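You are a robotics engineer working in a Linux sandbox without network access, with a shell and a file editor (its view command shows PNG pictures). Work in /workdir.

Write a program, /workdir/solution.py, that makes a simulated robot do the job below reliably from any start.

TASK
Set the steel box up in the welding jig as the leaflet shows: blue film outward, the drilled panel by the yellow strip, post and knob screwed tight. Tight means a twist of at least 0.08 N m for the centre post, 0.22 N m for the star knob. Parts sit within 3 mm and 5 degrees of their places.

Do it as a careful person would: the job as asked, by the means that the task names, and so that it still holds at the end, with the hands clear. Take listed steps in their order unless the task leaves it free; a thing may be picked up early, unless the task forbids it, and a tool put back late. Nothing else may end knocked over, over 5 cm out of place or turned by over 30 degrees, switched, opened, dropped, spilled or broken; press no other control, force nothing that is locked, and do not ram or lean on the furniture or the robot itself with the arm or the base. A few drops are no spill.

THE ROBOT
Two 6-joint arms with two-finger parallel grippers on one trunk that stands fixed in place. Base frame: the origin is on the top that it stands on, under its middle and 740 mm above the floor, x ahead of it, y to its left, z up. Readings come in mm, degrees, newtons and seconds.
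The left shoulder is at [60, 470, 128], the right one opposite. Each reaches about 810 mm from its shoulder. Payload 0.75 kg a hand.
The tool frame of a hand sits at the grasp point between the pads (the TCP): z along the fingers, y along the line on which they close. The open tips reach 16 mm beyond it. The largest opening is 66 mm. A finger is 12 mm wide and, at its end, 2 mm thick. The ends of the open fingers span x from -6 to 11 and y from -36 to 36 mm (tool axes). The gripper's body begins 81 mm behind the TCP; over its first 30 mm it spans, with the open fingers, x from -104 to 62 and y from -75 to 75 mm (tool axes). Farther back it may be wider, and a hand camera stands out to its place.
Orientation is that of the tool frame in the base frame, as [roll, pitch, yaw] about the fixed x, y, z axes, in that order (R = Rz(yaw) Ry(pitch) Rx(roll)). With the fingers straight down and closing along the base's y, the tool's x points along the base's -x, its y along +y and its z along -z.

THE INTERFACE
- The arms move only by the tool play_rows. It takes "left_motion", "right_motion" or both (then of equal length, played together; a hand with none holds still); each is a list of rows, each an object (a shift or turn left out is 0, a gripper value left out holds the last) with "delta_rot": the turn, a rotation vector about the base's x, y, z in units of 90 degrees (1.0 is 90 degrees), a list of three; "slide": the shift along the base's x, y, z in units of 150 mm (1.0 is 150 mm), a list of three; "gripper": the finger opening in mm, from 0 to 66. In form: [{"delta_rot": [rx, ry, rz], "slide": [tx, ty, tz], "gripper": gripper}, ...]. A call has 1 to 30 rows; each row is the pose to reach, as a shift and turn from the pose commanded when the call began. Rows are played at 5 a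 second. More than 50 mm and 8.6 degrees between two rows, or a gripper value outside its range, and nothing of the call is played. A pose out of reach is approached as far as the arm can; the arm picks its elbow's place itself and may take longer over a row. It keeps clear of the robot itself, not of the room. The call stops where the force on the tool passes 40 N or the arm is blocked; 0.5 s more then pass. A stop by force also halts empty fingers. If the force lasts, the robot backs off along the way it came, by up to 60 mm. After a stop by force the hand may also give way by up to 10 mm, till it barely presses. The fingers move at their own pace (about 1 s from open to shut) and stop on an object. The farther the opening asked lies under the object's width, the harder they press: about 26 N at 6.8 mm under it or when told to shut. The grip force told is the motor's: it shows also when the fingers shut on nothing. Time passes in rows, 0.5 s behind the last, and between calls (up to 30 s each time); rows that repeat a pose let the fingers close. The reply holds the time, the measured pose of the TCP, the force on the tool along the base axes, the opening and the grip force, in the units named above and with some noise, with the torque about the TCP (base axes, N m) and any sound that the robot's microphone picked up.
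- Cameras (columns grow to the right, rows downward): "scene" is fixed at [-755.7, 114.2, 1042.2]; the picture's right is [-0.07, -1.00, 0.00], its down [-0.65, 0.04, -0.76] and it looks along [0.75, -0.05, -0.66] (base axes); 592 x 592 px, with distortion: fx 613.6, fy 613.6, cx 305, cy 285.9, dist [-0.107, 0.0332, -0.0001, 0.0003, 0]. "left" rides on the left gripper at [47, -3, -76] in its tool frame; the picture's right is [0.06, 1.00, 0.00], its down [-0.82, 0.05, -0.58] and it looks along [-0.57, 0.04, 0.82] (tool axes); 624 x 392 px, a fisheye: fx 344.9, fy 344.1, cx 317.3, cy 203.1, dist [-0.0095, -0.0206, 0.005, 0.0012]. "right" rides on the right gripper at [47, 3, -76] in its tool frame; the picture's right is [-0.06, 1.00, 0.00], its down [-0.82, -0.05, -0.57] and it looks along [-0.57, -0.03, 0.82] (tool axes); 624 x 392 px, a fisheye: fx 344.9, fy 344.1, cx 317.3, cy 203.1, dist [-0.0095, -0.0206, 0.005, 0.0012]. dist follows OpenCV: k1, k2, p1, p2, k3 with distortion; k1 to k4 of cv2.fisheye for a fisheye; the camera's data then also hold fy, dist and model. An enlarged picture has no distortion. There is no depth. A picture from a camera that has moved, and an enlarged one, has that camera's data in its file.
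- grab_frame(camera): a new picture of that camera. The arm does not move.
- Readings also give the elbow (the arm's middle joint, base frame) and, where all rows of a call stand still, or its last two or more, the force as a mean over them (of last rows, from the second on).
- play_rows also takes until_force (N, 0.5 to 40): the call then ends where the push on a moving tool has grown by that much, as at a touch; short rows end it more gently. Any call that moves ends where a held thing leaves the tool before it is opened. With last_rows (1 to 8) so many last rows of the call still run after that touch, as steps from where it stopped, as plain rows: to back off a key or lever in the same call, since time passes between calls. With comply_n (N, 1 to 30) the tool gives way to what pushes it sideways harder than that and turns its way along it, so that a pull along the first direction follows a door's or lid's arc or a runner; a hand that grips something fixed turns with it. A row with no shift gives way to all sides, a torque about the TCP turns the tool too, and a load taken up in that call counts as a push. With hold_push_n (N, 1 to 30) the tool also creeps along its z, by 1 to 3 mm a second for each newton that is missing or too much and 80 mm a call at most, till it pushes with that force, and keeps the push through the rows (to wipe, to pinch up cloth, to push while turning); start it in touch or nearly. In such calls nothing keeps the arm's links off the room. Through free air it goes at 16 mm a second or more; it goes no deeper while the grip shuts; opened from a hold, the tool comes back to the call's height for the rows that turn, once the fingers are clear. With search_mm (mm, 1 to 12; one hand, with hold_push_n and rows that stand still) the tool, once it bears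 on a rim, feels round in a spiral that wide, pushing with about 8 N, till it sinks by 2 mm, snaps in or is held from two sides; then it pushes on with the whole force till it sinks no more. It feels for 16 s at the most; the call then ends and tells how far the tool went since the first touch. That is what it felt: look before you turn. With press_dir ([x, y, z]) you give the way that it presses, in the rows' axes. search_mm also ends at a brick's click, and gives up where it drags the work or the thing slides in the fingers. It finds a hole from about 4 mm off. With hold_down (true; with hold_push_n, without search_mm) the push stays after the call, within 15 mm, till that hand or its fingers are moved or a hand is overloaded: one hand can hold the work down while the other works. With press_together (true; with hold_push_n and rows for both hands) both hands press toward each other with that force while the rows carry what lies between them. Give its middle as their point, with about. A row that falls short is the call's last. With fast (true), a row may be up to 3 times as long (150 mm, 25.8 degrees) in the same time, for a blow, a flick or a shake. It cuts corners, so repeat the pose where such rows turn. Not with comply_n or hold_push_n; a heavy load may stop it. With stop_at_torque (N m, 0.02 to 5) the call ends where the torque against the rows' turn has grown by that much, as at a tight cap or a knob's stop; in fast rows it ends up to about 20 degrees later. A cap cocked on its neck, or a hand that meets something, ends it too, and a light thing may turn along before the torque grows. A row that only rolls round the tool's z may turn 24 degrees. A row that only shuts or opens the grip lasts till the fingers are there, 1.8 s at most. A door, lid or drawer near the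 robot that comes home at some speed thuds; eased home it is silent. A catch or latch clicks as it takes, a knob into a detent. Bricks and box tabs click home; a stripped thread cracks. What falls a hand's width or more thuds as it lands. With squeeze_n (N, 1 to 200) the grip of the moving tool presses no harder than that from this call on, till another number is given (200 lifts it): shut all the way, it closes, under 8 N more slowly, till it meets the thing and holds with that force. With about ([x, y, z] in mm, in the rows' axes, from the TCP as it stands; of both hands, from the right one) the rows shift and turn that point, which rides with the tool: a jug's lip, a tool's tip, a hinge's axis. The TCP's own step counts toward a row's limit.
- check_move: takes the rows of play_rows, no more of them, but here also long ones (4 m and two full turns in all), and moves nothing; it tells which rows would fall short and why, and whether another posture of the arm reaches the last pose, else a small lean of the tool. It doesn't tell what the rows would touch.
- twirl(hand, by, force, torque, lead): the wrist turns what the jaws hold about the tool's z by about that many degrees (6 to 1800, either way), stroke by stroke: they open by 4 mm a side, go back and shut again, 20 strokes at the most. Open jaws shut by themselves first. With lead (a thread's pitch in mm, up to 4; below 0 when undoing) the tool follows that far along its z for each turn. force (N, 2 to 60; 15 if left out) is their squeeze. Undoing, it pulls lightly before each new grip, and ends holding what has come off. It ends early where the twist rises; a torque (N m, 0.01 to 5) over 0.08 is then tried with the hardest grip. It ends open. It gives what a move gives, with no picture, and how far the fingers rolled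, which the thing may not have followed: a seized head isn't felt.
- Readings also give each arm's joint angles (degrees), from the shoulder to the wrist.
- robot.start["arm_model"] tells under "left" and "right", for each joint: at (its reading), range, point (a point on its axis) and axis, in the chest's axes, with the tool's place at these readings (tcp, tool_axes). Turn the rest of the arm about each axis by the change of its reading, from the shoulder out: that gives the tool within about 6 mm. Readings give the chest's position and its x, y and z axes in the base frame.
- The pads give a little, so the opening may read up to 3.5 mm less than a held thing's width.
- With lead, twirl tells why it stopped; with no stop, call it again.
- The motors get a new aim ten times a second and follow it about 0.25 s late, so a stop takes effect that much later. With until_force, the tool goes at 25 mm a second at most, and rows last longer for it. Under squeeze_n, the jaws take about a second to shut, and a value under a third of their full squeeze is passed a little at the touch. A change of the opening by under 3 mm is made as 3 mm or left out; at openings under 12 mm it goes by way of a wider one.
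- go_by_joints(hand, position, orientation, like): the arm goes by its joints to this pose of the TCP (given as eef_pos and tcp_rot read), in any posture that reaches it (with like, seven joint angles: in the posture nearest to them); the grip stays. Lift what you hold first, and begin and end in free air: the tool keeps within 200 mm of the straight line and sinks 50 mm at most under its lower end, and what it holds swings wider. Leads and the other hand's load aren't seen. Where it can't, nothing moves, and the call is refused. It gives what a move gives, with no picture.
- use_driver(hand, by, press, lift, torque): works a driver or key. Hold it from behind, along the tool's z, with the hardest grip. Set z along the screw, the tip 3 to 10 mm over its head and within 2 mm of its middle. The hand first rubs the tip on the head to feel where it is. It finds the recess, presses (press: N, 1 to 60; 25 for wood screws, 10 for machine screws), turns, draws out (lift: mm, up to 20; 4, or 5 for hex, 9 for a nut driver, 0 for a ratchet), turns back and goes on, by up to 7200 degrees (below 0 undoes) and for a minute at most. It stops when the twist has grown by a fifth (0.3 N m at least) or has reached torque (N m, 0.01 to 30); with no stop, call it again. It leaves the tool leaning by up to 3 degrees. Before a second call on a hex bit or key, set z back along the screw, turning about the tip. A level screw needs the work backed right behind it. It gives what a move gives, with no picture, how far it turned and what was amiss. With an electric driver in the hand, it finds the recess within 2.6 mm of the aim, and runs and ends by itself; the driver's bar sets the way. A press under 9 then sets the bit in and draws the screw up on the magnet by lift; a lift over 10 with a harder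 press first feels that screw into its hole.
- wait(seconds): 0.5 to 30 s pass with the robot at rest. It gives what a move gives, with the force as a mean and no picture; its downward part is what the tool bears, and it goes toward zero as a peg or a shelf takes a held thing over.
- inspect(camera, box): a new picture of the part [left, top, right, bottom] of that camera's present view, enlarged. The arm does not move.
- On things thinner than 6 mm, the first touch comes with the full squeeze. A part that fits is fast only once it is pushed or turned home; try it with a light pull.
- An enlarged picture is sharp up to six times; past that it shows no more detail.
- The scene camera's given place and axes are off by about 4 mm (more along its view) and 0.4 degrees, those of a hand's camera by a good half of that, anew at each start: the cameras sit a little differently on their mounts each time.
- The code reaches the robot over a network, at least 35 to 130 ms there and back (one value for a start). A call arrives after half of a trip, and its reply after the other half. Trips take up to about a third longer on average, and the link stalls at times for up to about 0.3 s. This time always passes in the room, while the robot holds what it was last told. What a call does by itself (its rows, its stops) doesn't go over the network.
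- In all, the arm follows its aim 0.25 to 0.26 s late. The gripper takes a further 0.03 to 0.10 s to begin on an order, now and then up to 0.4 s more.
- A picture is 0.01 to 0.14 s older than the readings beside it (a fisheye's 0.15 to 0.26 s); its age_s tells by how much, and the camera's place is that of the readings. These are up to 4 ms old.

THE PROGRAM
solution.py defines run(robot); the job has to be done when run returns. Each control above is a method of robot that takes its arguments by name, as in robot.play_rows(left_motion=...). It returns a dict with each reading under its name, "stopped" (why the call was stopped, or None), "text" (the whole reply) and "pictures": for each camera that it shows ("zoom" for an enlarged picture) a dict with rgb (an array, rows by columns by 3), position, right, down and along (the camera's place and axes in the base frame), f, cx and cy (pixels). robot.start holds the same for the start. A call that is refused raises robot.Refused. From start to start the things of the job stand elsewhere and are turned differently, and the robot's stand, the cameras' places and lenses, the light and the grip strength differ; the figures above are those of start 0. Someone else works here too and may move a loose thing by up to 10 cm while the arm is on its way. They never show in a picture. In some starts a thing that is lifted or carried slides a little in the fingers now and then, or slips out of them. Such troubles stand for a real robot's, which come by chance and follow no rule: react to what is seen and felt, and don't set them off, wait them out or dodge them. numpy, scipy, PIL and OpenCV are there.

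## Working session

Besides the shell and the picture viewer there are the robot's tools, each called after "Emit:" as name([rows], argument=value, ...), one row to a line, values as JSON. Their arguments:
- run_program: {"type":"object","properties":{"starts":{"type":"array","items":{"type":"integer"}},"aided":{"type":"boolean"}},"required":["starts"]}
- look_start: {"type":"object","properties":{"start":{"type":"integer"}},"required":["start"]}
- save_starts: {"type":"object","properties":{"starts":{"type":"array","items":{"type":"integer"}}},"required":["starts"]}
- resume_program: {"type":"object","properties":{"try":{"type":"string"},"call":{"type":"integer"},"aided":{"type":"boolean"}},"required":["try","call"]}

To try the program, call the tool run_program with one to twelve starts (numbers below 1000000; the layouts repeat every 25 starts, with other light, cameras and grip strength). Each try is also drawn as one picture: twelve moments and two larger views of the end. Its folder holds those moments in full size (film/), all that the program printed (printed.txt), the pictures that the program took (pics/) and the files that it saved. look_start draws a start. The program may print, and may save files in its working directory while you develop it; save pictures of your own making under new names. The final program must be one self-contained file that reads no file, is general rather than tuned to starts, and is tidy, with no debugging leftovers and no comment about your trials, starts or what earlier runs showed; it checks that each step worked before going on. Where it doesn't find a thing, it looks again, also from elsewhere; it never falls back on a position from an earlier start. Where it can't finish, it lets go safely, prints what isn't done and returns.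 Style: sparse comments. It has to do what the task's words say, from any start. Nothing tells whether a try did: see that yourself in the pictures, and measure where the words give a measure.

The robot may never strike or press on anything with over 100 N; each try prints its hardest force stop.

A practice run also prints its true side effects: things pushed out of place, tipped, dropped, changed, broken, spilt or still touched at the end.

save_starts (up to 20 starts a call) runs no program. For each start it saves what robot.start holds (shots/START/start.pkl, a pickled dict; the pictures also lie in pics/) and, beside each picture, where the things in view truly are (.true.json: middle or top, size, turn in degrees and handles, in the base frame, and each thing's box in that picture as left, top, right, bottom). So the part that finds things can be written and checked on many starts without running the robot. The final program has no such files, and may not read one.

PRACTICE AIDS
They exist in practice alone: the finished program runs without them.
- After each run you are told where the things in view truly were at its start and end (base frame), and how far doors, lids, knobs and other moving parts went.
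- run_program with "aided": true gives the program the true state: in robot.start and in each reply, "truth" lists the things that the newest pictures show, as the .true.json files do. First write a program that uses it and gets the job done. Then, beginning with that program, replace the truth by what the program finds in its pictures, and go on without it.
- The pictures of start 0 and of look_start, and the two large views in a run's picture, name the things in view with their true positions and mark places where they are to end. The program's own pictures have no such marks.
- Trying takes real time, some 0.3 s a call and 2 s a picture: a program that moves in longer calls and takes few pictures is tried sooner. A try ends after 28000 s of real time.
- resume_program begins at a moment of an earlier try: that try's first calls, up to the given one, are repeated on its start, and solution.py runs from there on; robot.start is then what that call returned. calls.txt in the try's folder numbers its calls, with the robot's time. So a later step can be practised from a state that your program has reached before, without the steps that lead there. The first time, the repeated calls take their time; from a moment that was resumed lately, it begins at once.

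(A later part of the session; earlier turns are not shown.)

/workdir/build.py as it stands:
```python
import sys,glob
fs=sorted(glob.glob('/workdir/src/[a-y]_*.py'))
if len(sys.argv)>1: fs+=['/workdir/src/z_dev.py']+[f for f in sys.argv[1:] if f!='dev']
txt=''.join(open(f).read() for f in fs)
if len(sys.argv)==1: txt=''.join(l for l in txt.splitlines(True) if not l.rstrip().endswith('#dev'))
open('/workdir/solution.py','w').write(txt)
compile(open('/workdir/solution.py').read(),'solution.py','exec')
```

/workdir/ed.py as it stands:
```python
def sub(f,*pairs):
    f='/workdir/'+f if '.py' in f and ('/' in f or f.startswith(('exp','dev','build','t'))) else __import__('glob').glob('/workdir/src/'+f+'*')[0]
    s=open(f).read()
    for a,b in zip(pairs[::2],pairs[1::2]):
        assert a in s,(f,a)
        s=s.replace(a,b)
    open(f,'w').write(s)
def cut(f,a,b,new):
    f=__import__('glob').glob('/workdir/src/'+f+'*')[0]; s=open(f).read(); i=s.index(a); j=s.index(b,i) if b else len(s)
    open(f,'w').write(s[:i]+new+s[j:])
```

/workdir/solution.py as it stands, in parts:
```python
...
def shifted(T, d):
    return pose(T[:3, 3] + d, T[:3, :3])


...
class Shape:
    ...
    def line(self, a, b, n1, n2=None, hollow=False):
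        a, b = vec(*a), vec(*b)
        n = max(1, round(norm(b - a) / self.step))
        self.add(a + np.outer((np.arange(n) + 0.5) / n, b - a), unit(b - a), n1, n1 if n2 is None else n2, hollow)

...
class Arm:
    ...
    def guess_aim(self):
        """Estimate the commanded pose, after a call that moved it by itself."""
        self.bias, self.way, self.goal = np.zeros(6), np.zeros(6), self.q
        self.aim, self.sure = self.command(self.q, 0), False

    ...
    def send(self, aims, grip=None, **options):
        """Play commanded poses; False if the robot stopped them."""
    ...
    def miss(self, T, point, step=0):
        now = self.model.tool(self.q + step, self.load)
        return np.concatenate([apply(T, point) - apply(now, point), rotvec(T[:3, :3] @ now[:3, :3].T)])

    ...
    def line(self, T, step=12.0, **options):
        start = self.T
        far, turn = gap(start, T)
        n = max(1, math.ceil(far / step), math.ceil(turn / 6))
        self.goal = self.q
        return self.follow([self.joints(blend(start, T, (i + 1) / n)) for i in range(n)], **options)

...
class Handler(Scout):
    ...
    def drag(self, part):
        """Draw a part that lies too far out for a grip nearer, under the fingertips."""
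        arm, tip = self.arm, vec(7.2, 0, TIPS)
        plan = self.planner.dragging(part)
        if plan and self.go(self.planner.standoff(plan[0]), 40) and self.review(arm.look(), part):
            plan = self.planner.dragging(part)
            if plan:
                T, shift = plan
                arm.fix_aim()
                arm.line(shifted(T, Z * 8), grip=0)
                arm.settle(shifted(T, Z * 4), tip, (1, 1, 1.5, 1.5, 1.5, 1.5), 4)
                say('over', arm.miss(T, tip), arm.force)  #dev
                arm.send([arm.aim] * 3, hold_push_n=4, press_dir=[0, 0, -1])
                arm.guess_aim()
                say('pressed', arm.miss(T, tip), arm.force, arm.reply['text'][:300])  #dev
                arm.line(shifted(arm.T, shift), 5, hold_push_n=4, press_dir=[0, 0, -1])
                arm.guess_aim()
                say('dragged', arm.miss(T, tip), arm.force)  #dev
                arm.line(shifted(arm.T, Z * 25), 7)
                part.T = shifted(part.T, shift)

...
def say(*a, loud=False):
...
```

```bash
cd /workdir; cat src/k_eyes.py src/i_world.py
```

```text
def aimed(point, distance, R, given):
    """The tool's pose with these axes at which a point shows clear of the fingers."""
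    sight = R @ rot(Y * -15) @ Z
    return pose(point - distance * sight - R @ given[:3, 3], R)


class Scout:
    """Moves the arm about and keeps the knowledge of the table up to date."""

    HIGH = 305.0
    TOUR = ((5, 400), (0, 600), (-22, 600), (-45, 470), (-72, 580), (-68, 380), (-95, 520), (-92, 270))

    def __init__(self, robot, side, world=None):
        self.robot = robot
        self.arm = Arm(robot, side)
        self.world = world or World(self.arm.shoulder)
        self.held, self.G = None, None

    def balls(self, opening=None):
        balls = hand_points(max(self.arm.opening, opening or 0))
        if self.held:
            balls = np.vstack([balls, with_radius(apply(inv(self.G), self.held.skin), 0)])
        return balls

    def go(self, T, grip=None, beyond=()):
        """Go to a pose by a free way; False if there is none, or the robot would not go on beyond it."""
        arm = self.arm
        way = route(arm, self.world.obstacles(self.held), arm.q, arm.joints(T), self.balls(grip))
        say('no way' if way is None else 'go %d' % len(way))  #dev
        if way is None or not arm.allows(way + [arm.joints(U) for U in beyond]):
            return False
        arm.sweep(way, grip)
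        return True

    def screens(self, *skip):
        if self.held:
            self.held.T = self.arm.T @ inv(self.G)
        return self.world.screens(*skip)

    def stand_aside(self):
        """Take the hand up and turn the arm to point straight ahead, out of the other one's way."""
        arm = self.arm
        if abs(arm.q[0]) > 20:
            w = (arm.read[:3, 3] - arm.shoulder) * (1, 1, 0)
            q = backward(shifted(arm.read, unit(w) * min(0, 380 - norm(w)) + Z * (330 - arm.read[2, 3])), arm.shoulder)
            arm.sweep([q, q * (0, 1, 1, 1, 1, 0)])

    def park(self):
        if not self.go(pose(self.arm.shoulder * (1, 1, 0) + (330, 0, self.HIGH), downward(0))):
            self.stand_aside()

    def overhead(self, point, yaw, tilt=0.0, toward=0.0):
        """The pose above everything from which a point of the table shows; None where the arm cannot take it."""
        arm = self.arm
        R = downward(yaw, tilt, toward)
        T = aimed(point, 0, R, arm.lens.given)
        sight = R @ rot(Y * -15) @ Z
        T = shifted(T, sight * (self.HIGH - T[2, 3]) / sight[2])
        if arm.slack(arm.model.joints(T, 0)) > 3 and self.world.obstacles().around(T, self.balls()) > 20:
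            return T
        return None

    def view_from_above(self, point, turn=0):
        bearing = heading(point - self.arm.shoulder)
        for tilt in (0, 10, 20, 30, 40):
            for side in (0, -30, -60, 180) if tilt else (0,):
                T = self.overhead(point, bearing + turn + side % -180 * self.arm.mirror, tilt, bearing + side * self.arm.mirror)
                if T is not None and self.go(T, 66):
                    return [self.arm.look()]
        return []

    def tour(self, turn=0):
        views = []
        for bearing, distance in self.TOUR:
            views += self.view_from_above(self.arm.shoulder * (1, 1, 0) + rz(bearing * self.arm.mirror) @ X * distance, turn)
        return views

    def fit_stack(self, view, base, start, sigma, reaches):
        """Fit the jig or the rack, together with the parts in it."""
        return refine([view], self.world.group(base), start, sigma, reaches, self.screens(*self.world.stack(base)))

    def get_bearings(self):
        """Find the jig, calibrate the hand by it, and look for everything else on the table."""
        arm, jig = self.arm, self.world.jig
        arm.fix_aim()
        arm.sweep([arm.joints(raised(arm.T, self.HIGH, arm.shoulder))], 66)
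        self.scene = View(self.robot.grab_frame(camera="scene")["pictures"]["scene"])
        seen = find_jig(self.scene, jig.shape)
        arm.look()
        jig.T = levelled(self.seek_jig() if seen is None else seen, FEET)
        views = self.calibrate()
        for view in self.tour():
            self.learn(view, 24)
            views.append(view)
        for view in views:
            view.tool = arm.model.tool(view.q, 0)
            view.T = view.tool @ arm.model.camera(view.given)
        self.scene_fix = np.eye(4) if seen is None else jig.T @ inv(seen)
        self.scene.T = self.scene_fix @ self.scene.T
        self.take_stock(views)

    def seek_jig(self):
        for turn, bearing in itertools.product((0, 70), (-45, -15, -75)):
            for view in self.view_from_above(self.arm.shoulder * (1, 1, 0) + rz(bearing) @ X * 300, turn):
                T = find_jig(view, self.world.jig.shape)
                if T is not None:
                    return T
        raise Trouble("the jig is not to be found")

    def calibrate(self):
        """Learn from sights of the jig and of the fingertips how the hand and its camera truly stand."""
        arm, jig = self.arm, self.world.jig
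        arm.fix_aim()
        arm.look()
        arm.model.origin = jig.T
        out, views = heading(jig.centre - arm.shoulder), []
        for yaw, tilt, toward in ((0, 0, 0), (80, 0, 0), (160, 15, 0), (90, 20, 90), (0, 20, -60),
                                  (-80, 15, 0), (-160, 0, 0), (-90, 20, -90), (0, 20, 0)):
            tilts = [rz(toward) @ X * tilt + X * more for more in (0, 10, 20, 30, 40, 50)]
            poses = (self.overhead(jig.T[:3, 3], out + yaw, norm(t), out + heading(t)) for t in tilts)
            if not any(T is not None and self.go(T, 66) for T in poses):
                continue
            if not arm.model.mount.any():
                arm.grip(35)
                close = arm.look(apply(arm.T, Z * TIPS), 40)
                tips = find_fingertips(close, arm.opening)
                arm.model.mount -= deviation(tips.T, close.tool)[:3] * (tips.share > 0.8)
                arm.grip(66)
            views.append(arm.look())
            self.learn(views[-1], 70 if len(arm.model.sights) < 3 else 24)
        if not arm.model.ready:
            raise Trouble("the hand's camera does not show the jig and the fingers well enough")
        arm.warmth = float(np.median([view.table_warmth() for view in views]))
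        for view in views:
            view.warmth = arm.warmth
        return views

    def learn(self, view, reach):
        """Fit the jig to a picture in which it may lie so many pixels off, and correct the arm's model by it."""
        w, jig, tries = self.world, self.world.jig, []
        for yaw in np.arange(-(reach // 20), reach // 20 + 1) * 2.0:
            T = turned(jig.T, rz(yaw))
            score, start, end = best_shift(view, w.group(jig), T, reach, self.screens(*w.stack(jig)), 2.7)
            tries.append((score, swing(view, T, start, end)))
        fit = best(self.fit_stack(view, jig, T, LOOSE, (6, 6, 4, 3, 2)) for _, T in sorted(tries, key=lambda t: -t[0])[:2])
        say('learn', round(fit.share, 2), fit.count)  #dev
        if fit.share > 0.66 and fit.count > 150:
            self.arm.model.learn(view.q, 0, view, fit)
            w.rebase(self.arm.model.jig())

    def take_stock(self, views):
        """Find in these pictures whatever has no known place."""
        w = self.world
        if w.leaflet.T is None:
            w.leaflet.T = levelled(find_leaflet(views, w.leaflet.shape, w.jig.centre).T)
        if w.rack.T is None:
            w.rack.T = find_rack(views, w)
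        panels = [p for p in w.panels if p.T is None]
        if panels and w.rack.T is not None:
            if any(p.last is not None for p in panels):
                self.follow_rack(clearest(views, w.rack, w.rack.T, [], 3))
            sort_panels(views, panels, w)
        for group in ([w.board], w.blocks, [w.post], [w.ring], [w.cover], [w.washer], [w.knob]):
            if group == [w.post] and w.post.T is None and w.board.T is not None:
                w.post.T = find_on_peg(views, w.post, w)
            if group == [w.post] and w.post.T is None and w.post.last is not None:
                w.post.T = find_on_jig(views, w.post, w)
            lost = [t for t in group if t.T is None]
            if lost:
                for thing, T in zip(lost, find_things(views, lost[0], w, len(lost))):
                    thing.T = T
                    say('found', thing)  #dev
        w.ground += [t.centre[:2] for t in w.known()]

    def views_round(self, point):
        return [view for turn in (0, 80, -80) for view in self.view_from_above(point * (1, 1, 0), turn)]

    def seek(self, part):
        """Look for a part round its last place, then everywhere."""
        if part.last is not None:
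            self.take_stock(self.views_round(part.last[:3, 3]))
        for turn in (0, 70):
            if part.T is None:
                self.take_stock(self.tour(turn) + self.view_from_above(self.world.jig.centre, turn))
                part.not_at = []
        if part.T is None:
            raise Trouble("the %s is not to be found" % part.name)

    def look_closely(self, part, turn):
        """Review a part from as near as the arm and its neighbours allow."""
        arm, bearing = self.arm, heading(part.centre - self.arm.shoulder)
        for side, distance, tilt, yaw in itertools.product((0, -45, 45), (160, 220), (0, 15, 30, 45), (turn, 0)):
            T = aimed(part.centre, distance, downward(bearing + side + yaw, tilt, bearing + side), arm.lens.given)
            hidden = screened(apply(part.T, part.skin), apply(T, arm.lens.given[:3, 3]), self.screens(part), -1).mean()
            if ((hidden < 0.3 or part.base) and arm.slack(arm.model.joints(T, 0)) > 2
                    and self.world.obstacles().around(T, self.balls(66)) > 20 and self.go(T, 66)):
                self.review(arm.look(), part)
                return

    def follow_rack(self, views, reach=110, yaws=range(-30, 31, 3)):
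        """Find the rack again near its last place; False if it does not show there."""
        w = self.world
        others = self.screens(*w.stack(w.rack))
        fit = best(self.fit_stack(view, w.rack, T, (5, 5, 1, 0.2, 0.2, 3), (8, 6, 4, 3, 2)) for view in views
                   for T in [w.rack.T] + [T for _, T in search(view, w.group(w.rack), w.rack.T, reach, yaws, others)[:2]])
        say('rack', round(fit.share, 2), fit.count, deviation(fit.T, w.rack.T))  #dev
        if fit.share > 0.55:
            w.move(w.rack, fit.T)
        return fit.share > 0.55

    def review(self, view, part):
        """Bring a part and its neighbours up to date from a close picture; False if the part is not there."""
        w = self.world
        if part.base is w.rack and not self.follow_rack([view], 10, (0,)):
            self.follow_rack(self.views_round(w.rack.centre))
            return False
        gone = []
        for thing in [part] + w.known(part, w.trunk, w.jig, w.rack):
            others = self.screens(thing)
            visible = shown(view, thing, thing.T, others)[1]
            if thing is not part and (thing.base or norm(thing.centre - part.centre) > thing.radius + 150 or visible < 0.3):
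                continue
            if thing in w.panels:
                fit = polish_standing(view, thing, others)
            else:
                levels = w.levels(thing.centre, thing)
                if thing in w.parts and abs(thing.askew(thing.T)) > 3:
                    fit = polish_propped(view, thing, thing.T, others, levels)
                else:
                    shift = to_ground(view, thing, thing.T, levels)
                    fit = polish(view, thing, shifted(thing.T, shift * (norm(shift) < 6)), others)
                    fit = grounded(view, thing, fit, levels, others)
                if thing is part and (fit.share < 0.85 or part in (w.ring, w.washer, w.knob)):
                    fresh = fit_anew(view, part, levels, others)
                    fit = fresh if fresh.score > fit.score + 0.08 * fit.count else fit
            say('review', thing, round(fit.share, 2), fit.count, deviation(fit.T, thing.T))  #dev
            if fit.share > (0.55 if thing in (w.post, w.knob) else 0.62) and (thing is part or gap(fit.T, thing.T)[0] < 20):
                thing.T = fit.T if thing in w.parts else levelled(fit.T, fit.T[2, 3])
            elif thing is part or thing is not w.leaflet and fit.share < 0.25 and visible > 0.45:
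                gone.append(thing)
        for thing in gone:
            thing.not_at.append(thing.centre)
            w.lose(thing)
        if gone and part not in w.panels:
            self.take_stock([view])
        return part not in gone

    def anchor(self, view, base):
        """Refit the jig or the rack to a picture, which takes up what the arm's model misses in this posture."""
        start = self.arm.model.jig() if base is self.world.jig else base.T
        fit = self.fit_stack(view, base, start, (0.7, 0.7, 0.7, 0.1, 0.1, 0.2), (5, 4, 3, 2))
        say('anchor', round(fit.share, 2), fit.count, deviation(fit.T, start))  #dev
        if fit.share > 0.6 and fit.count > 80 and gap(fit.T, start)[0] < 3.5:
            self.world.move(base, fit.T)

    def from_afar(self):
        """An enlarged picture of the jig from the fixed camera, if it shows enough of it."""
        jig = self.world.jig
        c = self.scene.project(jig.centre + Z * 45)
        half = 150 * self.scene.f[0] / norm(jig.centre - self.scene.T[:3, 3])
        c = np.clip(c, half, vec(self.scene.w, self.scene.h) - half - 1)
        box = [int(v) for v in (*(c - half), *(c + half))]
        view = View(self.robot.inspect(camera="scene", box=box)["pictures"]["zoom"])
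        view.T = self.scene_fix @ view.T
        view.screens = [(make_hand(self.arm.opening), self.arm.T)]
        fit = self.fit_stack(view, jig, jig.T, (3, 3, 3, 0.2, 0.2, 0.2), (8, 6, 4, 3, 2))
        view.T = jig.T @ inv(fit.T) @ view.T
        keep(view, 'afar')  #dev
        say('afar', round(fit.share, 2), fit.count, deviation(fit.T, jig.T))  #dev
        return [view] if fit.share > 0.5 else []

    def fit_in_hand(self, views):
        """Measure how the part sits in the fingers; False if it does not show there."""
        part, tool = self.held, self.arm.T
        others = self.screens(part)

        def fitted(reaches, sliding, turning, x=0, z=0, turn=0, roll=0):
            T = tool @ pose((x, 0, z + 8), rot(Y * turn + X * roll)) @ pose(Z * -8) @ inv(self.G)
            return refine(views, part.shape, T, (sliding, 0.6, sliding, 1.5, turning, 1.5), reaches, others, tool)

        def worth(fit):
            """The farther the part would have slid and turned, the better it has to match."""
            off = deviation(fit.T @ self.G, tool)
            return fit.score - fit.count * (0.012 * norm(off[:3]) + 0.02 * abs(off[4]))

        near, far = (5, 4, 3, 2), (16, 11, 7, 4, 3, 2)
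        rolls = (0, -0.8, 0.8, -1.6, 1.6) if part is self.world.post else (0,)
        fit = best(fitted(near, *((0.2, 0.25) if len(views) == 1 else (3, 4)), roll=roll) for roll in rolls)
        # A panel shows the hand's camera little more than its edge, too little to tell a slide by.
        edge_on = part in self.world.panels and len(views) == 1
        for tries in (itertools.product((near, far), (3,), (0.25, 4)),
                      itertools.product((far,), (3,), (4,), (0, -4, 4), (0, 5), (0, -7, 7, -18, 18))):
            if fit.share < 0.88 and not edge_on:
                slid = max((fitted(*t) for t in tries), key=worth)
                fit = slid if worth(slid) > worth(fit) + 0.1 * slid.count and slid.count > 0.9 * fit.count else fit
        say('in hand', part.name, round(fit.share, 2), fit.count, deviation(fit.T @ self.G, tool))  #dev
        shows = fit.share > (0.4 if part is self.world.post else 0.55)
        if shows:
            self.G = inv(fit.T) @ tool
        return shows


def loft(sections, step):
    """Points on the skin of a body given as rectangles (z, x0, x1, y0, y1), with its first end."""
    points = []
    for a, b in zip(sections, sections[1:]):
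        for z, x0, x1, y0, y1 in np.linspace(a, b, 1 + math.ceil(abs(a[0] - b[0]) / step)):
            x, y = np.meshgrid(np.linspace(x0, x1, 1 + math.ceil((x1 - x0) / step)),
                               np.linspace(y0, y1, 1 + math.ceil((y1 - y0) / step)))
            skin = np.ones(x.shape, bool)
            skin[1:-1, 1:-1] = not points
            points.append(np.stack([x[skin], y[skin], 0 * x[skin] + z], 1))
    return np.vstack(points)


def with_radius(P, r):
    return np.hstack([P, np.full((len(P), 1), r)])


FINGER = np.vstack([loft([(16, -3, 7.2, 0, 2), (-2, -9, 13, 1.5, 10)], 4.5),
                    loft([(-7, -11, 15, 2, 12.5), (-38, -22, 26, 4, 27), (-66, -20, 22, 5, 27)], 9)])
PALM = np.vstack([loft([(-73, -27, 27, -78, 78), (-105, -30, 30, -78, 78)], 10),
                  loft([(-115, -30, 30, -30, 30), (-170, -35, 35, -35, 35)], 18),
                  loft([(-81, -104, -55, -24, 24), (-135, -104, -55, -24, 24)], 12),
                  loft([(-105, -45, -35, -15, 15), (-135, -45, -35, -15, 15)], 10),
                  loft([(-71, 48, 55, -12, 12), (-83, 39, 63, -12, 12), (-98, 30, 52, -12, 12)], 8)])
CORNERS = PALM[ConvexHull(PALM).vertices]
NIMBLE = 5.0


@functools.lru_cache(64)
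def hand_points(opening, give=0.0):
    """Balls that make up the hand; the fingers may come nearer to things than the rest."""
    finger = FINGER + Y * opening / 2
    return np.vstack([with_radius(np.vstack([finger, finger * (1, -1, 1)]), -NIMBLE), with_radius(PALM, -give)])


class World:
    """What is known to stand on the table."""

    def __init__(self, shoulder):
        self.shoulder = shoulder
        trunk, feet, (x, y) = Shape(), Shape(), shoulder[:2]
        trunk.drums += [(0, 0, 50, 0, 110), (0, 0, 28, 0, 1100)]
        feet.drums += [(x, side * y, r, 0, height) for side in (1, -1) for r, height in ((105, 25), (62, 150))]
        self.trunk, self.feet = Thing("trunk", trunk, T=np.eye(4)), Thing("feet", feet, T=np.eye(4))
        self.jig, self.leaflet = Thing("jig", make_jig()), Thing("leaflet", make_leaflet())
        self.rack, self.board = Thing("panel rack", make_rack()), Thing("peg board", make_board(), "tan")
        self.post, self.cover, self.knob = new_post(), new_cover(), new_knob()
        self.ring = new_disc("purge ring", "ochre", 0.1, 21, 10.45, 14)
        self.washer = new_disc("washer", "white", 0.02, 15, 5.85, 10)
        self.blocks = [new_block() for _ in range(4)]
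        self.drilled, self.plain = new_panel("drilled panel", 75, True), new_panel("long panel", 75)
        self.short = [new_panel("short panel", 50) for _ in range(2)]
        self.panels = [self.drilled, self.plain] + self.short
        self.parts = [self.post, self.ring, *self.blocks, *self.panels, self.cover, self.washer, self.knob]
        self.ground = [vec(x, y), vec(x, -y)]

    def known(self, *skip):
        things = [self.trunk, self.jig, self.leaflet, self.rack, self.board] + self.parts
        return [t for t in things if t.T is not None and t not in skip]

    def stack(self, base):
        """The jig or the rack, with the parts in it."""
        return [base] + [p for p in self.parts if p.base is base]

    def group(self, base):
        return Group([(t.shape, inv(base.T) @ t.T) for t in self.stack(base)])

    def move(self, base, T):
        D = T @ inv(base.T)
        for thing in self.stack(base):
            thing.T = D @ thing.T

    def rebase(self, T):
        """Change over to the frame in which the jig has this pose; each arm reckons in one of its own."""
        D = T @ inv(self.jig.T)
        for thing in [self.trunk, self.jig, self.leaflet, self.rack, self.board] + self.parts:
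            thing.T, thing.last = (None if U is None else D @ U for U in (thing.T, thing.last))

    def lose(self, thing):
        thing.last, thing.T, thing.base, thing.relaid = thing.T, None, None, False

    def free_slots(self):
        taken = [apply(inv(self.rack.T), p.centre)[0] for p in self.stack(self.rack)[1:]]
        return [pose((x, 0, 10), rz(90)) for x in RACK_SLOTS if all(abs(x - t) > 20 for t in taken)]

    def obstacles(self, *skip):
        return Obstacles(self.known(*skip), self.feet)

    def surroundings(self, part):
        """Everything, with the table at the height at which a part is seen to lie on it."""
        low = part.lowest(part.T)
        return Obstacles(self.known(), self.feet, max(low, -4) * (low < 2.5))

    def screens(self, *skip):
        return [(t.shape, t.T) for t in self.known(*skip) + [self.feet]]

    def tops(self, thing):
        """What a thing may come to lie on, with the heights."""
        tops = [(self.board, 12.0), (self.jig, FEET + PLATE)] + [(self.cover, FEET + PLATE + 77)] * bool(self.cover.base)
        return [(base, top) for base, top in tops if base.T is not None and base is not thing]

    def levels(self, spot, thing):
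        """The heights of what a thing near this spot may lie on."""
        levels = [0.0]
        for base, top in self.tops(thing):
            beyond = (np.abs(apply(inv(base.T), spot)) - base.skin.max(0))[:2].max()
            levels = levels * int(beyond > -25) + [top] * int(beyond < 15)
        return levels

    def bare_spots(self, part):
        """Places with room between things that were seen on the table, the handiest first."""
        table, obstacles = cv2.convexHull(np.float32(self.ground)), self.obstacles(part)
        options, spots = [], []
        for distance, bearing in itertools.product(range(270, 601, 30), range(-82, 41, 4)):
            spot = self.shoulder * (1, 1, 0) + rz(bearing) @ X * distance
            room = obstacles.distance(vec(*spot[:2], 15, 0.7 * part.radius)[None], table=False, limit=110)
            if room > 12 and cv2.pointPolygonTest(table, (float(spot[0]), float(spot[1])), True) > 0:
                options.append((abs(distance - 390) / 5 + max(0, -45 - bearing) - room, spot))
        for _, spot in sorted(options, key=lambda o: o[0]):
            spots += [spot] * all(norm(spot - other) > 80 for other in spots)
        return spots


class Obstacles:
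    def __init__(self, things, feet, table=0.0):
        self.table = table
        frames, halves, rounds = [], [], []
        for thing in things + [feet]:
            for T, half, is_round in thing.shape.solids:
                frames.append(thing.T @ T)
                halves.append(half)
                rounds.append(is_round)
        frames = np.array(frames)
        self.R, self.centre, self.half, self.round = frames[:, :3, :3], frames[:, :3, 3], np.array(halves), np.array(rounds)
        self.extent = (np.abs(self.R) @ self.half[..., None])[..., 0]
        self.foreign = np.arange(len(frames)) < len(frames) - len(feet.shape.drums)

    def distance(self, balls, table=True, among=True, limit=40.0):
        """The least gap between the balls and anything else, up to a limit."""
        P, r = balls[:, :3], balls[:, 3]
        least = min(limit, float((P[:, 2] - r).min()) - self.table) if table else limit
        reach = self.extent + limit + r.max()
        near = ((self.centre - reach < P.max(0)) & (self.centre + reach > P.min(0))).all(1) & among
        for k in np.flatnonzero(near):
            close = (np.abs(P - self.centre[k]) < reach[k]).all(1)
            if close.any():
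                Q = np.abs((P[close] - self.centre[k]) @ self.R[k])
                if self.round[k]:
                    Q = np.stack([np.hypot(Q[:, 0], Q[:, 1]), 0 * Q[:, 0], Q[:, 2]], 1)
                Q -= self.half[k]
                d = np.linalg.norm(np.maximum(Q, 0), axis=1) + np.minimum(Q.max(1), 0)
                least = min(least, float((d - r[close]).min()))
        return least

    def around(self, T, balls, **options):
        return self.distance(np.hstack([apply(T, balls[:, :3]), balls[:, 3:]]), **options)

    def around_arm(self, q, shoulder):
        points = chain(q, shoulder)[0]
        links = [with_radius(np.linspace(points[1], points[2], 9)[2:], 42),
                 with_radius(np.linspace(points[2], points[3], 9), 48)]
        return self.distance(np.vstack(links), among=self.foreign)


def raised(T, height, shoulder):
    """The pose at least so high, drawn in where the arm is too short for it."""
    T = shifted(T, Z * max(0.0, height - T[2, 3]))
    w = T[:3, 3] - HAND * T[:3, 2] - shoulder
    room = math.sqrt(max(585 ** 2 - w[2] ** 2, 0))
    return shifted(T, -unit(w * (1, 1, 0)) * max(0.0, norm(w[:2]) - room))


def route(arm, obstacles, start, end, balls, margin=14.0, escapes=2):
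    """Corners in joint space of a free way between two postures, or None. It also keeps over any low stray thing."""
    def clearance(q):
        T = arm.model.tool(q, arm.load)
        return vec(obstacles.around(T, balls), obstacles.around_arm(q, arm.shoulder), apply(T, balls[:, :3])[:, 2].min() - 28)

    def passable(a, b, widening=4):
        n = math.ceil(max(np.abs(b - a) * (0.55, 0.55, 0.45, 0.25, 0.25, 0.15)))
        first, last = clearance(a) - 1, clearance(b) - 1
        return all((clearance(a + (b - a) * s) >= np.minimum(first + widening * n * s, last + widening * n * (1 - s)).clip(max=margin)).all()
                   for s in np.random.default_rng(0).permutation(np.linspace(0, 1, n + 2)[1:-1]))

    def escape(q):
        T = forward(q, arm.shoulder)
        near = [backward(shifted(T, 35 * d), arm.shoulder) for d in [-T[:3, 2]] + [rz(a) @ X + Z / 2 for a in range(0, 360, 45)]]
        return max((p for p in near if arm.slack(p) > 0 and passable(q, p, 0)), key=lambda p: clearance(p).min(), default=q)

    def over(q, height):
        return backward(raised(forward(q, arm.shoulder), height, arm.shoulder), arm.shoulder)

    def hub(q, height):
        middle = backward(pose(arm.shoulder * (1, 1, 0) + (320, 0, height), downward(0)), arm.shoulder)
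        return vec(q[0], *middle[1:5], q[5])

    ways = [[]]
    for height in (110, 140, 175, 215, 260, 330):
        a, b = over(start, height), over(end, height)
        ways += [[b], [a], [a, b]]
    for height in (215, 260, 330):
        a, b = over(start, height), over(end, height)
        ways += [[a, hub(start, height), b], [a, hub(end, height), b], [a, hub(start, height), hub(end, height), b],
                 [hub(start, height), hub(end, height)]]
    for way in ways:
        if all(arm.slack(q) > min(1, arm.slack(start), arm.slack(end)) - 0.5 for q in way):
            corners = [start] + [q for q in way if min(norm(q - start), norm(q - end)) > 0.01] + [end]
            if all(clearance(q).min() >= margin for q in corners[1:-1]) and all(map(passable, corners, corners[1:])):
                return corners[1:]
    if not escapes:
        return None
    a, b = (escape(q) if clearance(q)[:2].min() < 25 else q for q in (start, end))
    way = route(arm, obstacles, a, b, balls, margin, escapes - 1)
    return way and [a] + way + [end]
```

```bash
cd /workdir; ls runs/044_start48 runs/044_start48/pics runs/044_start48/film; tail -20 runs/044_start48/calls.txt | cut -c1-200; cat sv.py | head -40
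```

```text
runs/044_start48:
calls.txt
film
film.png
log.pkl
pics
printed.txt
say.txt
solution.py

runs/044_start48/film:
00_0s.png
01_46s.png
02_92s.png
03_129s.png
04_189s.png
05_271s.png
06_336s.png
07_486s.png
08_705s.png
09_961s.png
10_1083s.png
11_1254s.png

runs/044_start48/pics:
202_left.json
202_left.png
203_scene.json
203_scene.png
205_left.json
205_left.png
208_left.json
208_left.png
217_left.json
217_left.png
220_left.json
220_left.png
223_left.json
223_left.png
227_left.json
227_left.png
231_left.json
231_left.png
238_left.json
238_left.png
241_left.json
241_left.png
244_left.json
244_left.png
248_left.json
248_left.png
252_left.json
252_left.png
258_left.json
258_left.png
261_left.json
261_left.png
264_left.json
264_left.png
268_left.json
268_left.png
271_left.json
271_left.png
277_left.json
277_left.png
280_left.json
280_left.png
283_left.json
283_left.png
287_left.json
287_left.png
290_left.json
290_left.png
296_left.json
296_left.png
299_left.json
299_left.png
302_left.json
302_left.png
306_left.json
306_left.png
309_left.json
309_left.png
315_left.json
315_left.png
318_left.json
318_left.png
321_left.json
321_left.png
324_left.json
324_left.png
328_left.json
328_left.png
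333_left.json
333_left.png
336_left.json
336_left.png
339_left.json
339_left.png
343_left.json
343_left.png
346_left.json
346_left.png
352_left.json
352_left.png
355_left.json
355_left.png
358_left.json
358_left.png
361_left.json
361_left.png
365_left.json
365_left.png
370_left.json
370_left.png
373_left.json
373_left.png
376_left.json
376_left.png
380_left.json
380_left.png
383_left.json
383_left.png
388_left.json
388_left.png
392_left.json
392_left.png
395_left.json
395_left.png
398_left.json
398_left.png
401_left.json
401_left.png
407_left.json
407_left.png
410_left.json
410_left.png
413_left.json
413_left.png
416_left.json
416_left.png
419_left.json
419_left.png
425_left.json
425_left.png
428_left.json
428_left.png
431_left.json
431_left.png
434_left.json
434_left.png
437_left.json
437_left.png
443_left.json
443_left.png
446_left.json
446_left.png
449_left.json
449_left.png
379 1175.3 s grab_frame
380 1192.4 s check_move
381 1195.9 s play_rows
382 1196.0 s grab_frame
383 1213.3 s check_move
384 1216.6 s play_rows
385 1216.7 s grab_frame
386 1237.0 s play_rows
387 1238.9 s play_rows
388 1239.1 s check_move
389 1242.3 s play_rows
390 1242.4 s grab_frame
391 1242.6 s check_move
392 1246.1 s play_rows
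393 1246.2 s grab_frame
394 1246.4 s check_move
395 1251.8 s play_rows
396 1252.0 s grab_frame
397 1253.4 s play_rows
398 1254.4 s play_rows
from dev import *
kw=eval('dict('+(sys.argv[3] if len(sys.argv)>3 else '')+')')
showviews(sys.argv[1],eval(sys.argv[2]),**kw)
```

```bash
cd /workdir; python3 - <<'E'
from ed import *
sub('l_hands', """                arm.send([arm.aim] * 3, hold_push_n=4, press_dir=[0, 0, -1])
                arm.guess_aim()
                say('pressed', arm.miss(T, tip), arm.force, arm.reply['text'][:300])  #dev
                arm.line(shifted(arm.T, shift), 5, hold_push_n=4, press_dir=[0, 0, -1])
                arm.guess_aim()
""", """                arm.send([arm.aim] * 12 + [shifted(arm.aim, shift * s) for s in np.linspace(0, 1, 18)],
                         hold_push_n=2, press_dir=[0, 0, -1])
                arm.guess_aim()
""")
E
cat mkresume.py; tail -30 runs/044_start48/solution.py
```

```text
# python3 mkresume.py RUN VIEW 'code' : builds a dev solution.py that goes on from that view of an earlier try
from dev import *
import base64,subprocess
run,n,code=sys.argv[1],int(sys.argv[2]),sys.argv[3]
L=loadlog(run); vs=[e for e in L['log'] if e['kind']=='view']; e=vs[n]
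warm=float(np.median([mkview(v).table_warmth() for v in vs[3:10] if v['tool'] is not None and v['fisheye']]))
x=L['x'].copy(); x[30:]=0
seen=find_jig(View(loadpic(sorted(glob.glob(f'runs/{run}/pics/*scene.png'))[0])),make_jig())
S=dict(x=x.tolist(),mount=L['mount'].tolist(),jig=L['jig'].tolist(),fix=(L['jig']@inv(seen)).tolist(),warm=warm,held=e['held'],G=None if e['G'] is None else e['G'].tolist(),
       T=[None if T is None else T.tolist() for T in e['before']],first=[None if T is None else T.tolist() for T in vs[20]['before']])
open('resume_part.py','w').write('''
STATE=%r
def resumed(self):
    S, w, arm = STATE, self.world, self.arm
    jig = w.jig
    m = arm.model; m.x, m.mount, m.origin, m.sights = np.array(S['x']), np.array(S['mount']), np.array(S['jig']), [0] * 9
    arm.warmth = S['warm']
    for t, T, F in zip(allthings(w), S['T'], S['first']):
        t.T = None if T is None else np.array(T)
        if F is not None: w.ground.append(apply(np.array(F), t.middle)[:2])
        if T is None and F is not None: t.last = np.array(F)
    for p in w.parts:
        if p.T is not None and norm((p.centre - jig.centre)[:2]) < 95: p.base = jig
        elif p.T is not None and p in w.panels: p.base = w.rack
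    self.scene = View(self.robot.grab_frame(camera='scene')['pictures']['scene']); self.scene_fix = np.array(S['fix']); self.scene.T = self.scene_fix @ self.scene.T
    if S['held'] is not None:
        self.held, self.G = w.parts[S['held']], np.array(S['G']); self.held.base = None; arm.load = self.held.mass; self.width = arm.opening + 1; self.clear = arm.T[2, 3]
    arm.fix_aim(); arm.look()
%s
Job.assemble = resumed
'''%(S,''.join('    '+l+'\n' for l in code.splitlines())))
subprocess.run(['python3','build.py','dev','resume_part.py'])
calls=[l.split() for l in open(f'runs/{run}/calls.txt') if l[0].isdigit()]
print('call',[c for c in calls if abs(float(c[1])-e['t'])<0.3])
_run = run
def run(robot):
    _watch(robot.start); t0 = time.time(); _run(Spy(robot)); import resource; print('real %.0f s, sim %.0f s, cpu %.0f s, peak %.0f MB' % (time.time() - t0, NOW[0], time.process_time(), resource.getrusage(0).ru_maxrss / 1e3))
def truth(c, part):
    r = c.robot.r.grab_frame(camera='left') if 'truth' in c.robot.start else {}
    return str([(t['centre'], t['yaw'], t['tilt']) for t in r.get('truth', []) if t['name'].split()[-1] == part.name.split()[-1]])

STATE={'x': [-0.1911749664516131, 0.051289384054035, 0.0066804945874624705, -0.019577132538279828, -0.3242625796682476, 0.0030524135033495495, -0.032479553361338113, 0.08781919025654895, 0.013989716688521036, -0.1401161921537521, -0.18437960735965403, -3.75265886678738, 0.09982202516091461, -0.42782273162853907, -0.028307296515547024, -0.007317658207317803, -0.0033974013215876536, -1.989497921650827, 0.0, 0.024433665476457755, 0.010700551518193097, 0.06594985409261526, -0.36499748125029574, -6.371790075364512e-06, 0.6824254357461178, 0.6129348604425192, 0.2449906784818058, -0.22131171117136375, -0.15419573745706827, -0.010335844127761007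, 0.0, 0.0, 0.0], 'mount': [0.1661730398401211, 2.6378281025140495, 1.09742187249293], 'jig': [[-0.7203498112454929, 0.6936105932082899, -0.0007031556202620067, 311.7581446655893], [-0.6936102533585131, -0.7203501543981365, -0.0006866545861321136, 243.6798774957192], [-0.0009827891544379628, -6.915553590800353e-06, 0.9999995170387096, 4.1458410518789375], [0.0, 0.0, 0.0, 1.0]], 'fix': [[0.9997828423085882, 0.020428127000072342, 0.004118234163956517, -3.726397859717679], [-0.020441682321800762, 0.999785677266583, 0.0032767600546090964, -3.2767342935882198], [-0.004050413462209333, -0.0033602321154665694, 0.9999861513995655, -5.008667658746983], [0.0, 0.0, 0.0, 1.0]], 'warm': 0.24741840362548828, 'held': None, 'G': [[-0.9881313367189107, 0.004226927878916778, 0.1535532301021531, 1.5844310776164434], [0.000956281814203607, 0.9997712343184285, -0.02136737125848007, 0.4195824384517479], [-0.153608420730083, -0.020966928962352225, -0.9879093283144453, 64.568585285465], [0.0, 0.0, 0.0, 1.0]], 'T': [[[-0.7203498112454929, 0.6936105932082899, -0.0007031556202620067, 311.7581446655893], [-0.6936102533585131, -0.7203501543981365, -0.0006866545861321136, 243.6798774957192], [-0.0009827891544379628, -6.915553590800353e-06, 0.9999995170387096, 4.1458410518789375], [0.0, 0.0, 0.0, 1.0]], [[-0.7404381675849685, 0.6721244825055951, 0.0, 565.9024497201833], [-0.6721244825055951, -0.7404381675849685, 0.0, 22.481537968362073], [0.0, 0.0, 1.0, 0.0], [0.0, 0.0, 0.0, 1.0]], [[0.6699865349534516, -0.742373250448228, 0.0, 441.39584187627423], [0.742373250448228, 0.6699865349534516, 0.0, 542.3855758031268], [0.0, 0.0, 1.0, 0.0], [0.0, 0.0, 0.0, 1.0]], [[0.7169551114696351, -0.6971170031308137, -0.0018033533974280277, 560.3372872490229], [0.6971192773700116, 0.7169515948605292, 0.002263569317698475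, 452.153794756083], [-0.0002850555647495769, -0.00288003000974748, 0.9999958120764648, -0.2031037927508094], [0.0, 0.0, 0.0, 1.0]], [[-0.7203495858855516, 0.693610827255953, -0.0007031556202620067, 311.53623196388935], [-0.6936104874062877, -0.7203499290383056, -0.0006866545861321136, 243.73346455860067], [-0.0009827891566848324, -6.9152342743550075e-06, 0.9999995170387096, 16.1457276039987], [0.0, 0.0, 0.0, 1.0]], [[0.999919132819492, 5.5415798022000285e-05, -0.01271710464701877, 834.939564374493], [3.806027098400795e-05, 0.9999729872128889, 0.0073500609484913534, 292.2960807053173], [0.012717168432071255, -0.007349950586234887, 0.9998921201076892, -0.4000872901482295], [0.0, 0.0, 0.0, 1.0]], [[-0.7514695110363208, 0.6597580861044449, -0.0035835460975687863, 405.9839495969309], [-0.6597677660917569, -0.7514605263342078, 0.0036840450333794164, 116.0170387837622], [-0.0002623149362768599, 0.005132755723349261, 0.9999867929175661, -2.5351381896915264], [0.0, 0.0, 0.0, 1.0]], [[0.1412132307988477, 0.9899619450192306, -0.005845584752075406, 220.29421395505724], [-0.9899783893351723, 0.14121822591843478, 0.0004486845081784906, 63.34321823293111], [0.0012696836965603614, 0.0057236423885726265, 0.9999828137628761, -1.292832823618644], [0.0, 0.0, 0.0, 1.0]], [[-0.8067124259114405, -0.5909309834488125, 0.003954071357288463, 109.78704038574398], [0.5909435900920035, -0.8067032265138115, 0.0039468546186381785, 253.07157098878835], [0.0008574434404691661, 0.0055206097874773595, 0.9999843937073822, -1.4663341291592953], [0.0, 0.0, 0.0, 1.0]], [[0.25553977031249053, -0.9667982985661652, -0.0006896942855860322, 225.5141054811912], [0.9667981331106649, 0.2555402546950495, -0.0007403000214656621, 372.95839162537453], [0.0008919654545817507, -0.00047761905027397426, 0.9999994881387041, -0.019240555093650635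], [0.0, 0.0, 0.0, 1.0]], [[-0.742373250448228, -0.6699865349534516, 0.0, 456.8055321802036], [0.6699865349534516, -0.742373250448228, 0.0, 559.460160563436], [0.0, 0.0, 1.0, 10.0], [0.0, 0.0, 0.0, 1.0]], [[-0.742373250448228, -0.6699865349534516, 0.0, 487.6249127880624], [0.6699865349534516, -0.742373250448228, 0.0, 593.6093300840546], [0.0, 0.0, 1.0, 10.0], [0.0, 0.0, 0.0, 1.0]], [[-0.742373250448228, -0.6699865349534516, 0.0, 395.1667709644861], [0.6699865349534516, -0.742373250448228, 0.0, 491.1618215221991], [0.0, 0.0, 1.0, 10.0], [0.0, 0.0, 0.0, 1.0]], [[-0.742373250448228, -0.6699865349534516, 0.0, 425.98615157234485], [0.6699865349534516, -0.742373250448228, 0.0, 525.3109910428176], [0.0, 0.0, 1.0, 10.0], [0.0, 0.0, 0.0, 1.0]], [[0.5763851386083227, -0.8171550203471233, 0.006151805666432989, 73.78997060391657], [0.8171732006867874, 0.5763915669360812, -0.000849496486188307, -126.82766111106616], [-0.002851678589105544, 0.005516727876381062, 0.9999807166354571, -2.1337188680823074], [0.0, 0.0, 0.0, 1.0]], [[0.8324837741337529, 0.020765365761711264, -0.5536601533330762, 535.4976587430465], [0.07262425270496126, 0.986585610950371, 0.14620037682827325, 471.21101060721395], [0.549269044934328, -0.16191859637010667, 0.8198084437394297, 7.995178253024698], [0.0, 0.0, 0.0, 1.0]], [[0.857134225269049, -0.0026154110578203256, -0.5150864776883833, 477.21936848884405], [-0.5150930812423217, -0.0039760526728952195, -0.857125025105109, 377.3149177741561], [0.00019372330220929484, 0.9999886752509456, -0.004755190967898909, 17.643991460454927], [0.0, 0.0, 0.0, 1.0]]], 'first': [[[-0.7205947584684134, 0.6933564696949535, 0.0, 311.9311478993299], [-0.6933564696949536, -0.7205947584684131, 0.0, 243.17880338624337], [0.0, 0.0, 0.9999999999999999, 4.0], [0.0, 0.0, 0.0, 1.0]], [[-0.7404381675849685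, 0.6721244825055951, 0.0, 565.9024497201833], [-0.6721244825055951, -0.7404381675849685, 0.0, 22.481537968362073], [0.0, 0.0, 1.0, 0.0], [0.0, 0.0, 0.0, 1.0]], [[0.6699865349534516, -0.742373250448228, 0.0, 441.39584187627423], [0.742373250448228, 0.6699865349534516, 0.0, 542.3855758031268], [0.0, 0.0, 1.0, 0.0], [0.0, 0.0, 0.0, 1.0]], [[0.7169551114696351, -0.6971170031308137, -0.0018033533974280277, 560.3372872490229], [0.6971192773700116, 0.7169515948605292, 0.002263569317698475, 452.153794756083], [-0.0002850555647495769, -0.00288003000974748, 0.9999958120764648, -0.2031037927508094], [0.0, 0.0, 0.0, 1.0]], [[0.9999895658147641, 5.948007092085327e-06, -0.004568175370935528, 615.544934272169], [-2.4706724289005653e-06, 0.9999997102735839, 0.0007612139283208448, 504.44813989178976], [0.004568178575120292, -0.0007611946992087712, 0.999989276106066, 12.351158579801343], [0.0, 0.0, 0.0, 1.0]], [[0.9999977542044274, -1.1170500034401573e-07, -0.0021193362377503887, 744.6094180800169], [-1.1642551742946431e-07, 0.999999994206559, -0.00010764231348750367, 315.72425783342317], [0.0021193362374963254, 0.00010764231848969052, 0.9999977484109868, -0.6204481364608256], [0.0, 0.0, 0.0, 1.0]], [[-0.7514695110363208, 0.6597580861044449, -0.0035835460975687863, 405.9839495969309], [-0.6597677660917569, -0.7514605263342078, 0.0036840450333794164, 116.0170387837622], [-0.0002623149362768599, 0.005132755723349261, 0.9999867929175661, -2.5351381896915264], [0.0, 0.0, 0.0, 1.0]], [[0.1412132307988477, 0.9899619450192306, -0.005845584752075406, 220.29421395505724], [-0.9899783893351723, 0.14121822591843478, 0.0004486845081784906, 63.34321823293111], [0.0012696836965603614, 0.0057236423885726265, 0.9999828137628761, -1.292832823618644], [0.0, 0.0, 0.0, 1.0]], [[-0.8067124259114405, -0.5909309834488125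, 0.003954071357288463, 109.78704038574398], [0.5909435900920035, -0.8067032265138115, 0.0039468546186381785, 253.07157098878835], [0.0008574434404691661, 0.0055206097874773595, 0.9999843937073822, -1.4663341291592953], [0.0, 0.0, 0.0, 1.0]], [[0.25553977031249053, -0.9667982985661652, -0.0006896942855860322, 225.5141054811912], [0.9667981331106649, 0.2555402546950495, -0.0007403000214656621, 372.95839162537453], [0.0008919654545817507, -0.00047761905027397426, 0.9999994881387041, -0.019240555093650635], [0.0, 0.0, 0.0, 1.0]], [[-0.742373250448228, -0.6699865349534516, 0.0, 456.8055321802036], [0.6699865349534516, -0.742373250448228, 0.0, 559.460160563436], [0.0, 0.0, 1.0, 10.0], [0.0, 0.0, 0.0, 1.0]], [[-0.742373250448228, -0.6699865349534516, 0.0, 487.6249127880624], [0.6699865349534516, -0.742373250448228, 0.0, 593.6093300840546], [0.0, 0.0, 1.0, 10.0], [0.0, 0.0, 0.0, 1.0]], [[-0.742373250448228, -0.6699865349534516, 0.0, 395.1667709644861], [0.6699865349534516, -0.742373250448228, 0.0, 491.1618215221991], [0.0, 0.0, 1.0, 10.0], [0.0, 0.0, 0.0, 1.0]], [[-0.742373250448228, -0.6699865349534516, 0.0, 425.98615157234485], [0.6699865349534516, -0.742373250448228, 0.0, 525.3109910428176], [0.0, 0.0, 1.0, 10.0], [0.0, 0.0, 0.0, 1.0]], [[0.5763851386083227, -0.8171550203471233, 0.006151805666432989, 73.78997060391657], [0.8171732006867874, 0.5763915669360812, -0.000849496486188307, -126.82766111106616], [-0.002851678589105544, 0.005516727876381062, 0.9999807166354571, -2.1337188680823074], [0.0, 0.0, 0.0, 1.0]], [[0.8324837741337529, 0.020765365761711264, -0.5536601533330762, 535.4976587430465], [0.07262425270496126, 0.986585610950371, 0.14620037682827325, 471.21101060721395], [0.549269044934328, -0.16191859637010667, 0.8198084437394297, 7.995178253024698], [0.0, 0.0, 0.0,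 1.0]], [[0.857134225269049, -0.0026154110578203256, -0.5150864776883833, 477.21936848884405], [-0.5150930812423217, -0.0039760526728952195, -0.857125025105109, 377.3149177741561], [0.00019372330220929484, 0.9999886752509456, -0.004755190967898909, 17.643991460454927], [0.0, 0.0, 0.0, 1.0]]]}
def resumed(self):
    S, w, arm = STATE, self.world, self.arm
    jig = w.jig
    m = arm.model; m.x, m.mount, m.origin, m.sights = np.array(S['x']), np.array(S['mount']), np.array(S['jig']), [0] * 9
    arm.warmth = S['warm']
    for t, T, F in zip(allthings(w), S['T'], S['first']):
        t.T = None if T is None else np.array(T)
        if F is not None: w.ground.append(apply(np.array(F), t.middle)[:2])
        if T is None and F is not None: t.last = np.array(F)
    for p in w.parts:
        if p.T is not None and norm((p.centre - jig.centre)[:2]) < 95: p.base = jig
        elif p.T is not None and p in w.panels: p.base = w.rack
    self.scene = View(self.robot.grab_frame(camera='scene')['pictures']['scene']); self.scene_fix = np.array(S['fix']); self.scene.T = self.scene_fix @ self.scene.T
    if S['held'] is not None:
        self.held, self.G = w.parts[S['held']], np.array(S['G']); self.held.base = None; arm.load = self.held.mass; self.width = arm.opening + 1; self.clear = arm.T[2, 3]
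    arm.fix_aim(); arm.look()
    
    self.drag(w.ring)
    w.lose(w.ring); self.take_stock(self.views_round(w.ring.last[:3,3]))
    self.mount([w.ring], Seat(jig, spun(PLATE), (117, 72)))

Job.assemble = resumed
```

```bash
cd /workdir; python3 mkresume.py 043_start48 28 '
self.drag(w.ring)
w.lose(w.ring); self.take_stock(self.views_round(w.ring.last[:3,3]))'
```

```text
call [['170', '317.2', 's', 'play_rows'], ['171', '317.3', 's', 'grab_frame']]
```

Emit:
resume_program(try="043_start48", call=171, aided=true)

```text
start 48: the program ran to its end; ended at 351 s after 21 calls; force stops 0; side effects: none; picture: runs/045_start48/film.png
truly, at the start (base frame, mm): slotted block middle [112.0, 258.0, 14.0], turned -35.0 degrees; drilled side panel middle [454.0, 570.0, 45.0], turned -41.0 degrees; slotted block middle [225.0, 380.0, 14.0], turned -104.0 degrees; short side panel middle [424.0, 536.0, 45.0], turned -41.0 degrees; slotted block middle [227.0, 69.0, 14.0], turned 99.0 degrees; long side panel middle [484.0, 605.0, 45.0], turned -41.0 degrees; slotted block middle [411.0, 126.0, 14.0], turned 42.0 degrees; short side panel middle [394.0, 501.0, 45.0], turned -41.0 degrees; purge ring middle [745.0, 332.0, 7.0], turned -158.0 degrees; top cover middle [83.0, -123.0, 15.0], turned -124.0 degrees; thrust washer middle [529.0, 485.0, 14.0], turned 160.0 degrees; centre post middle [613.0, 518.0, 70.0], turned -135.0 degrees; star knob middle [471.0, 378.0, 18.0], turned -31.0 degrees; panel rack middle [439.0, 553.0, 14.0], turned -131.0 degrees; peg board middle [560.0, 465.0, 12.0], turned -135.0 degrees
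truly, at the end (base frame, mm): slotted block middle [112.0, 258.0, 14.0], turned -35.0 degrees; drilled side panel middle [454.0, 570.0, 45.0], turned -41.0 degrees; slotted block middle [225.0, 380.0, 14.0], turned -104.0 degrees; short side panel middle [424.0, 536.0, 45.0], turned -41.0 degrees; slotted block middle [227.0, 69.0, 14.0], turned 99.0 degrees; long side panel middle [484.0, 605.0, 45.0], turned -41.0 degrees; slotted block middle [411.0, 126.0, 14.0], turned 42.0 degrees; short side panel middle [394.0, 501.0, 45.0], turned -41.0 degrees; purge ring middle [838.0, 310.0, 7.0], turned -157.0 degrees; top cover middle [83.0, -123.0, 15.0], turned -124.0 degrees; thrust washer middle [528.0, 485.0, 14.0], turned 158.0 degrees; centre post middle [315.0, 251.0, 74.0], turned 89.0 degrees; star knob middle [471.0, 378.0, 18.0], turned -31.0 degrees; peg board middle [560.0, 465.0, 12.0], turned -135.0 degrees; panel rack middle [439.0, 553.0, 14.0], turned -131.0 degrees; leaflet middle [573.0, 36.0, 133.0], turned -137.0 degrees
349 v4 DONE
real 15 s, sim 351 s, cpu 3 s, peak 167 MB
```

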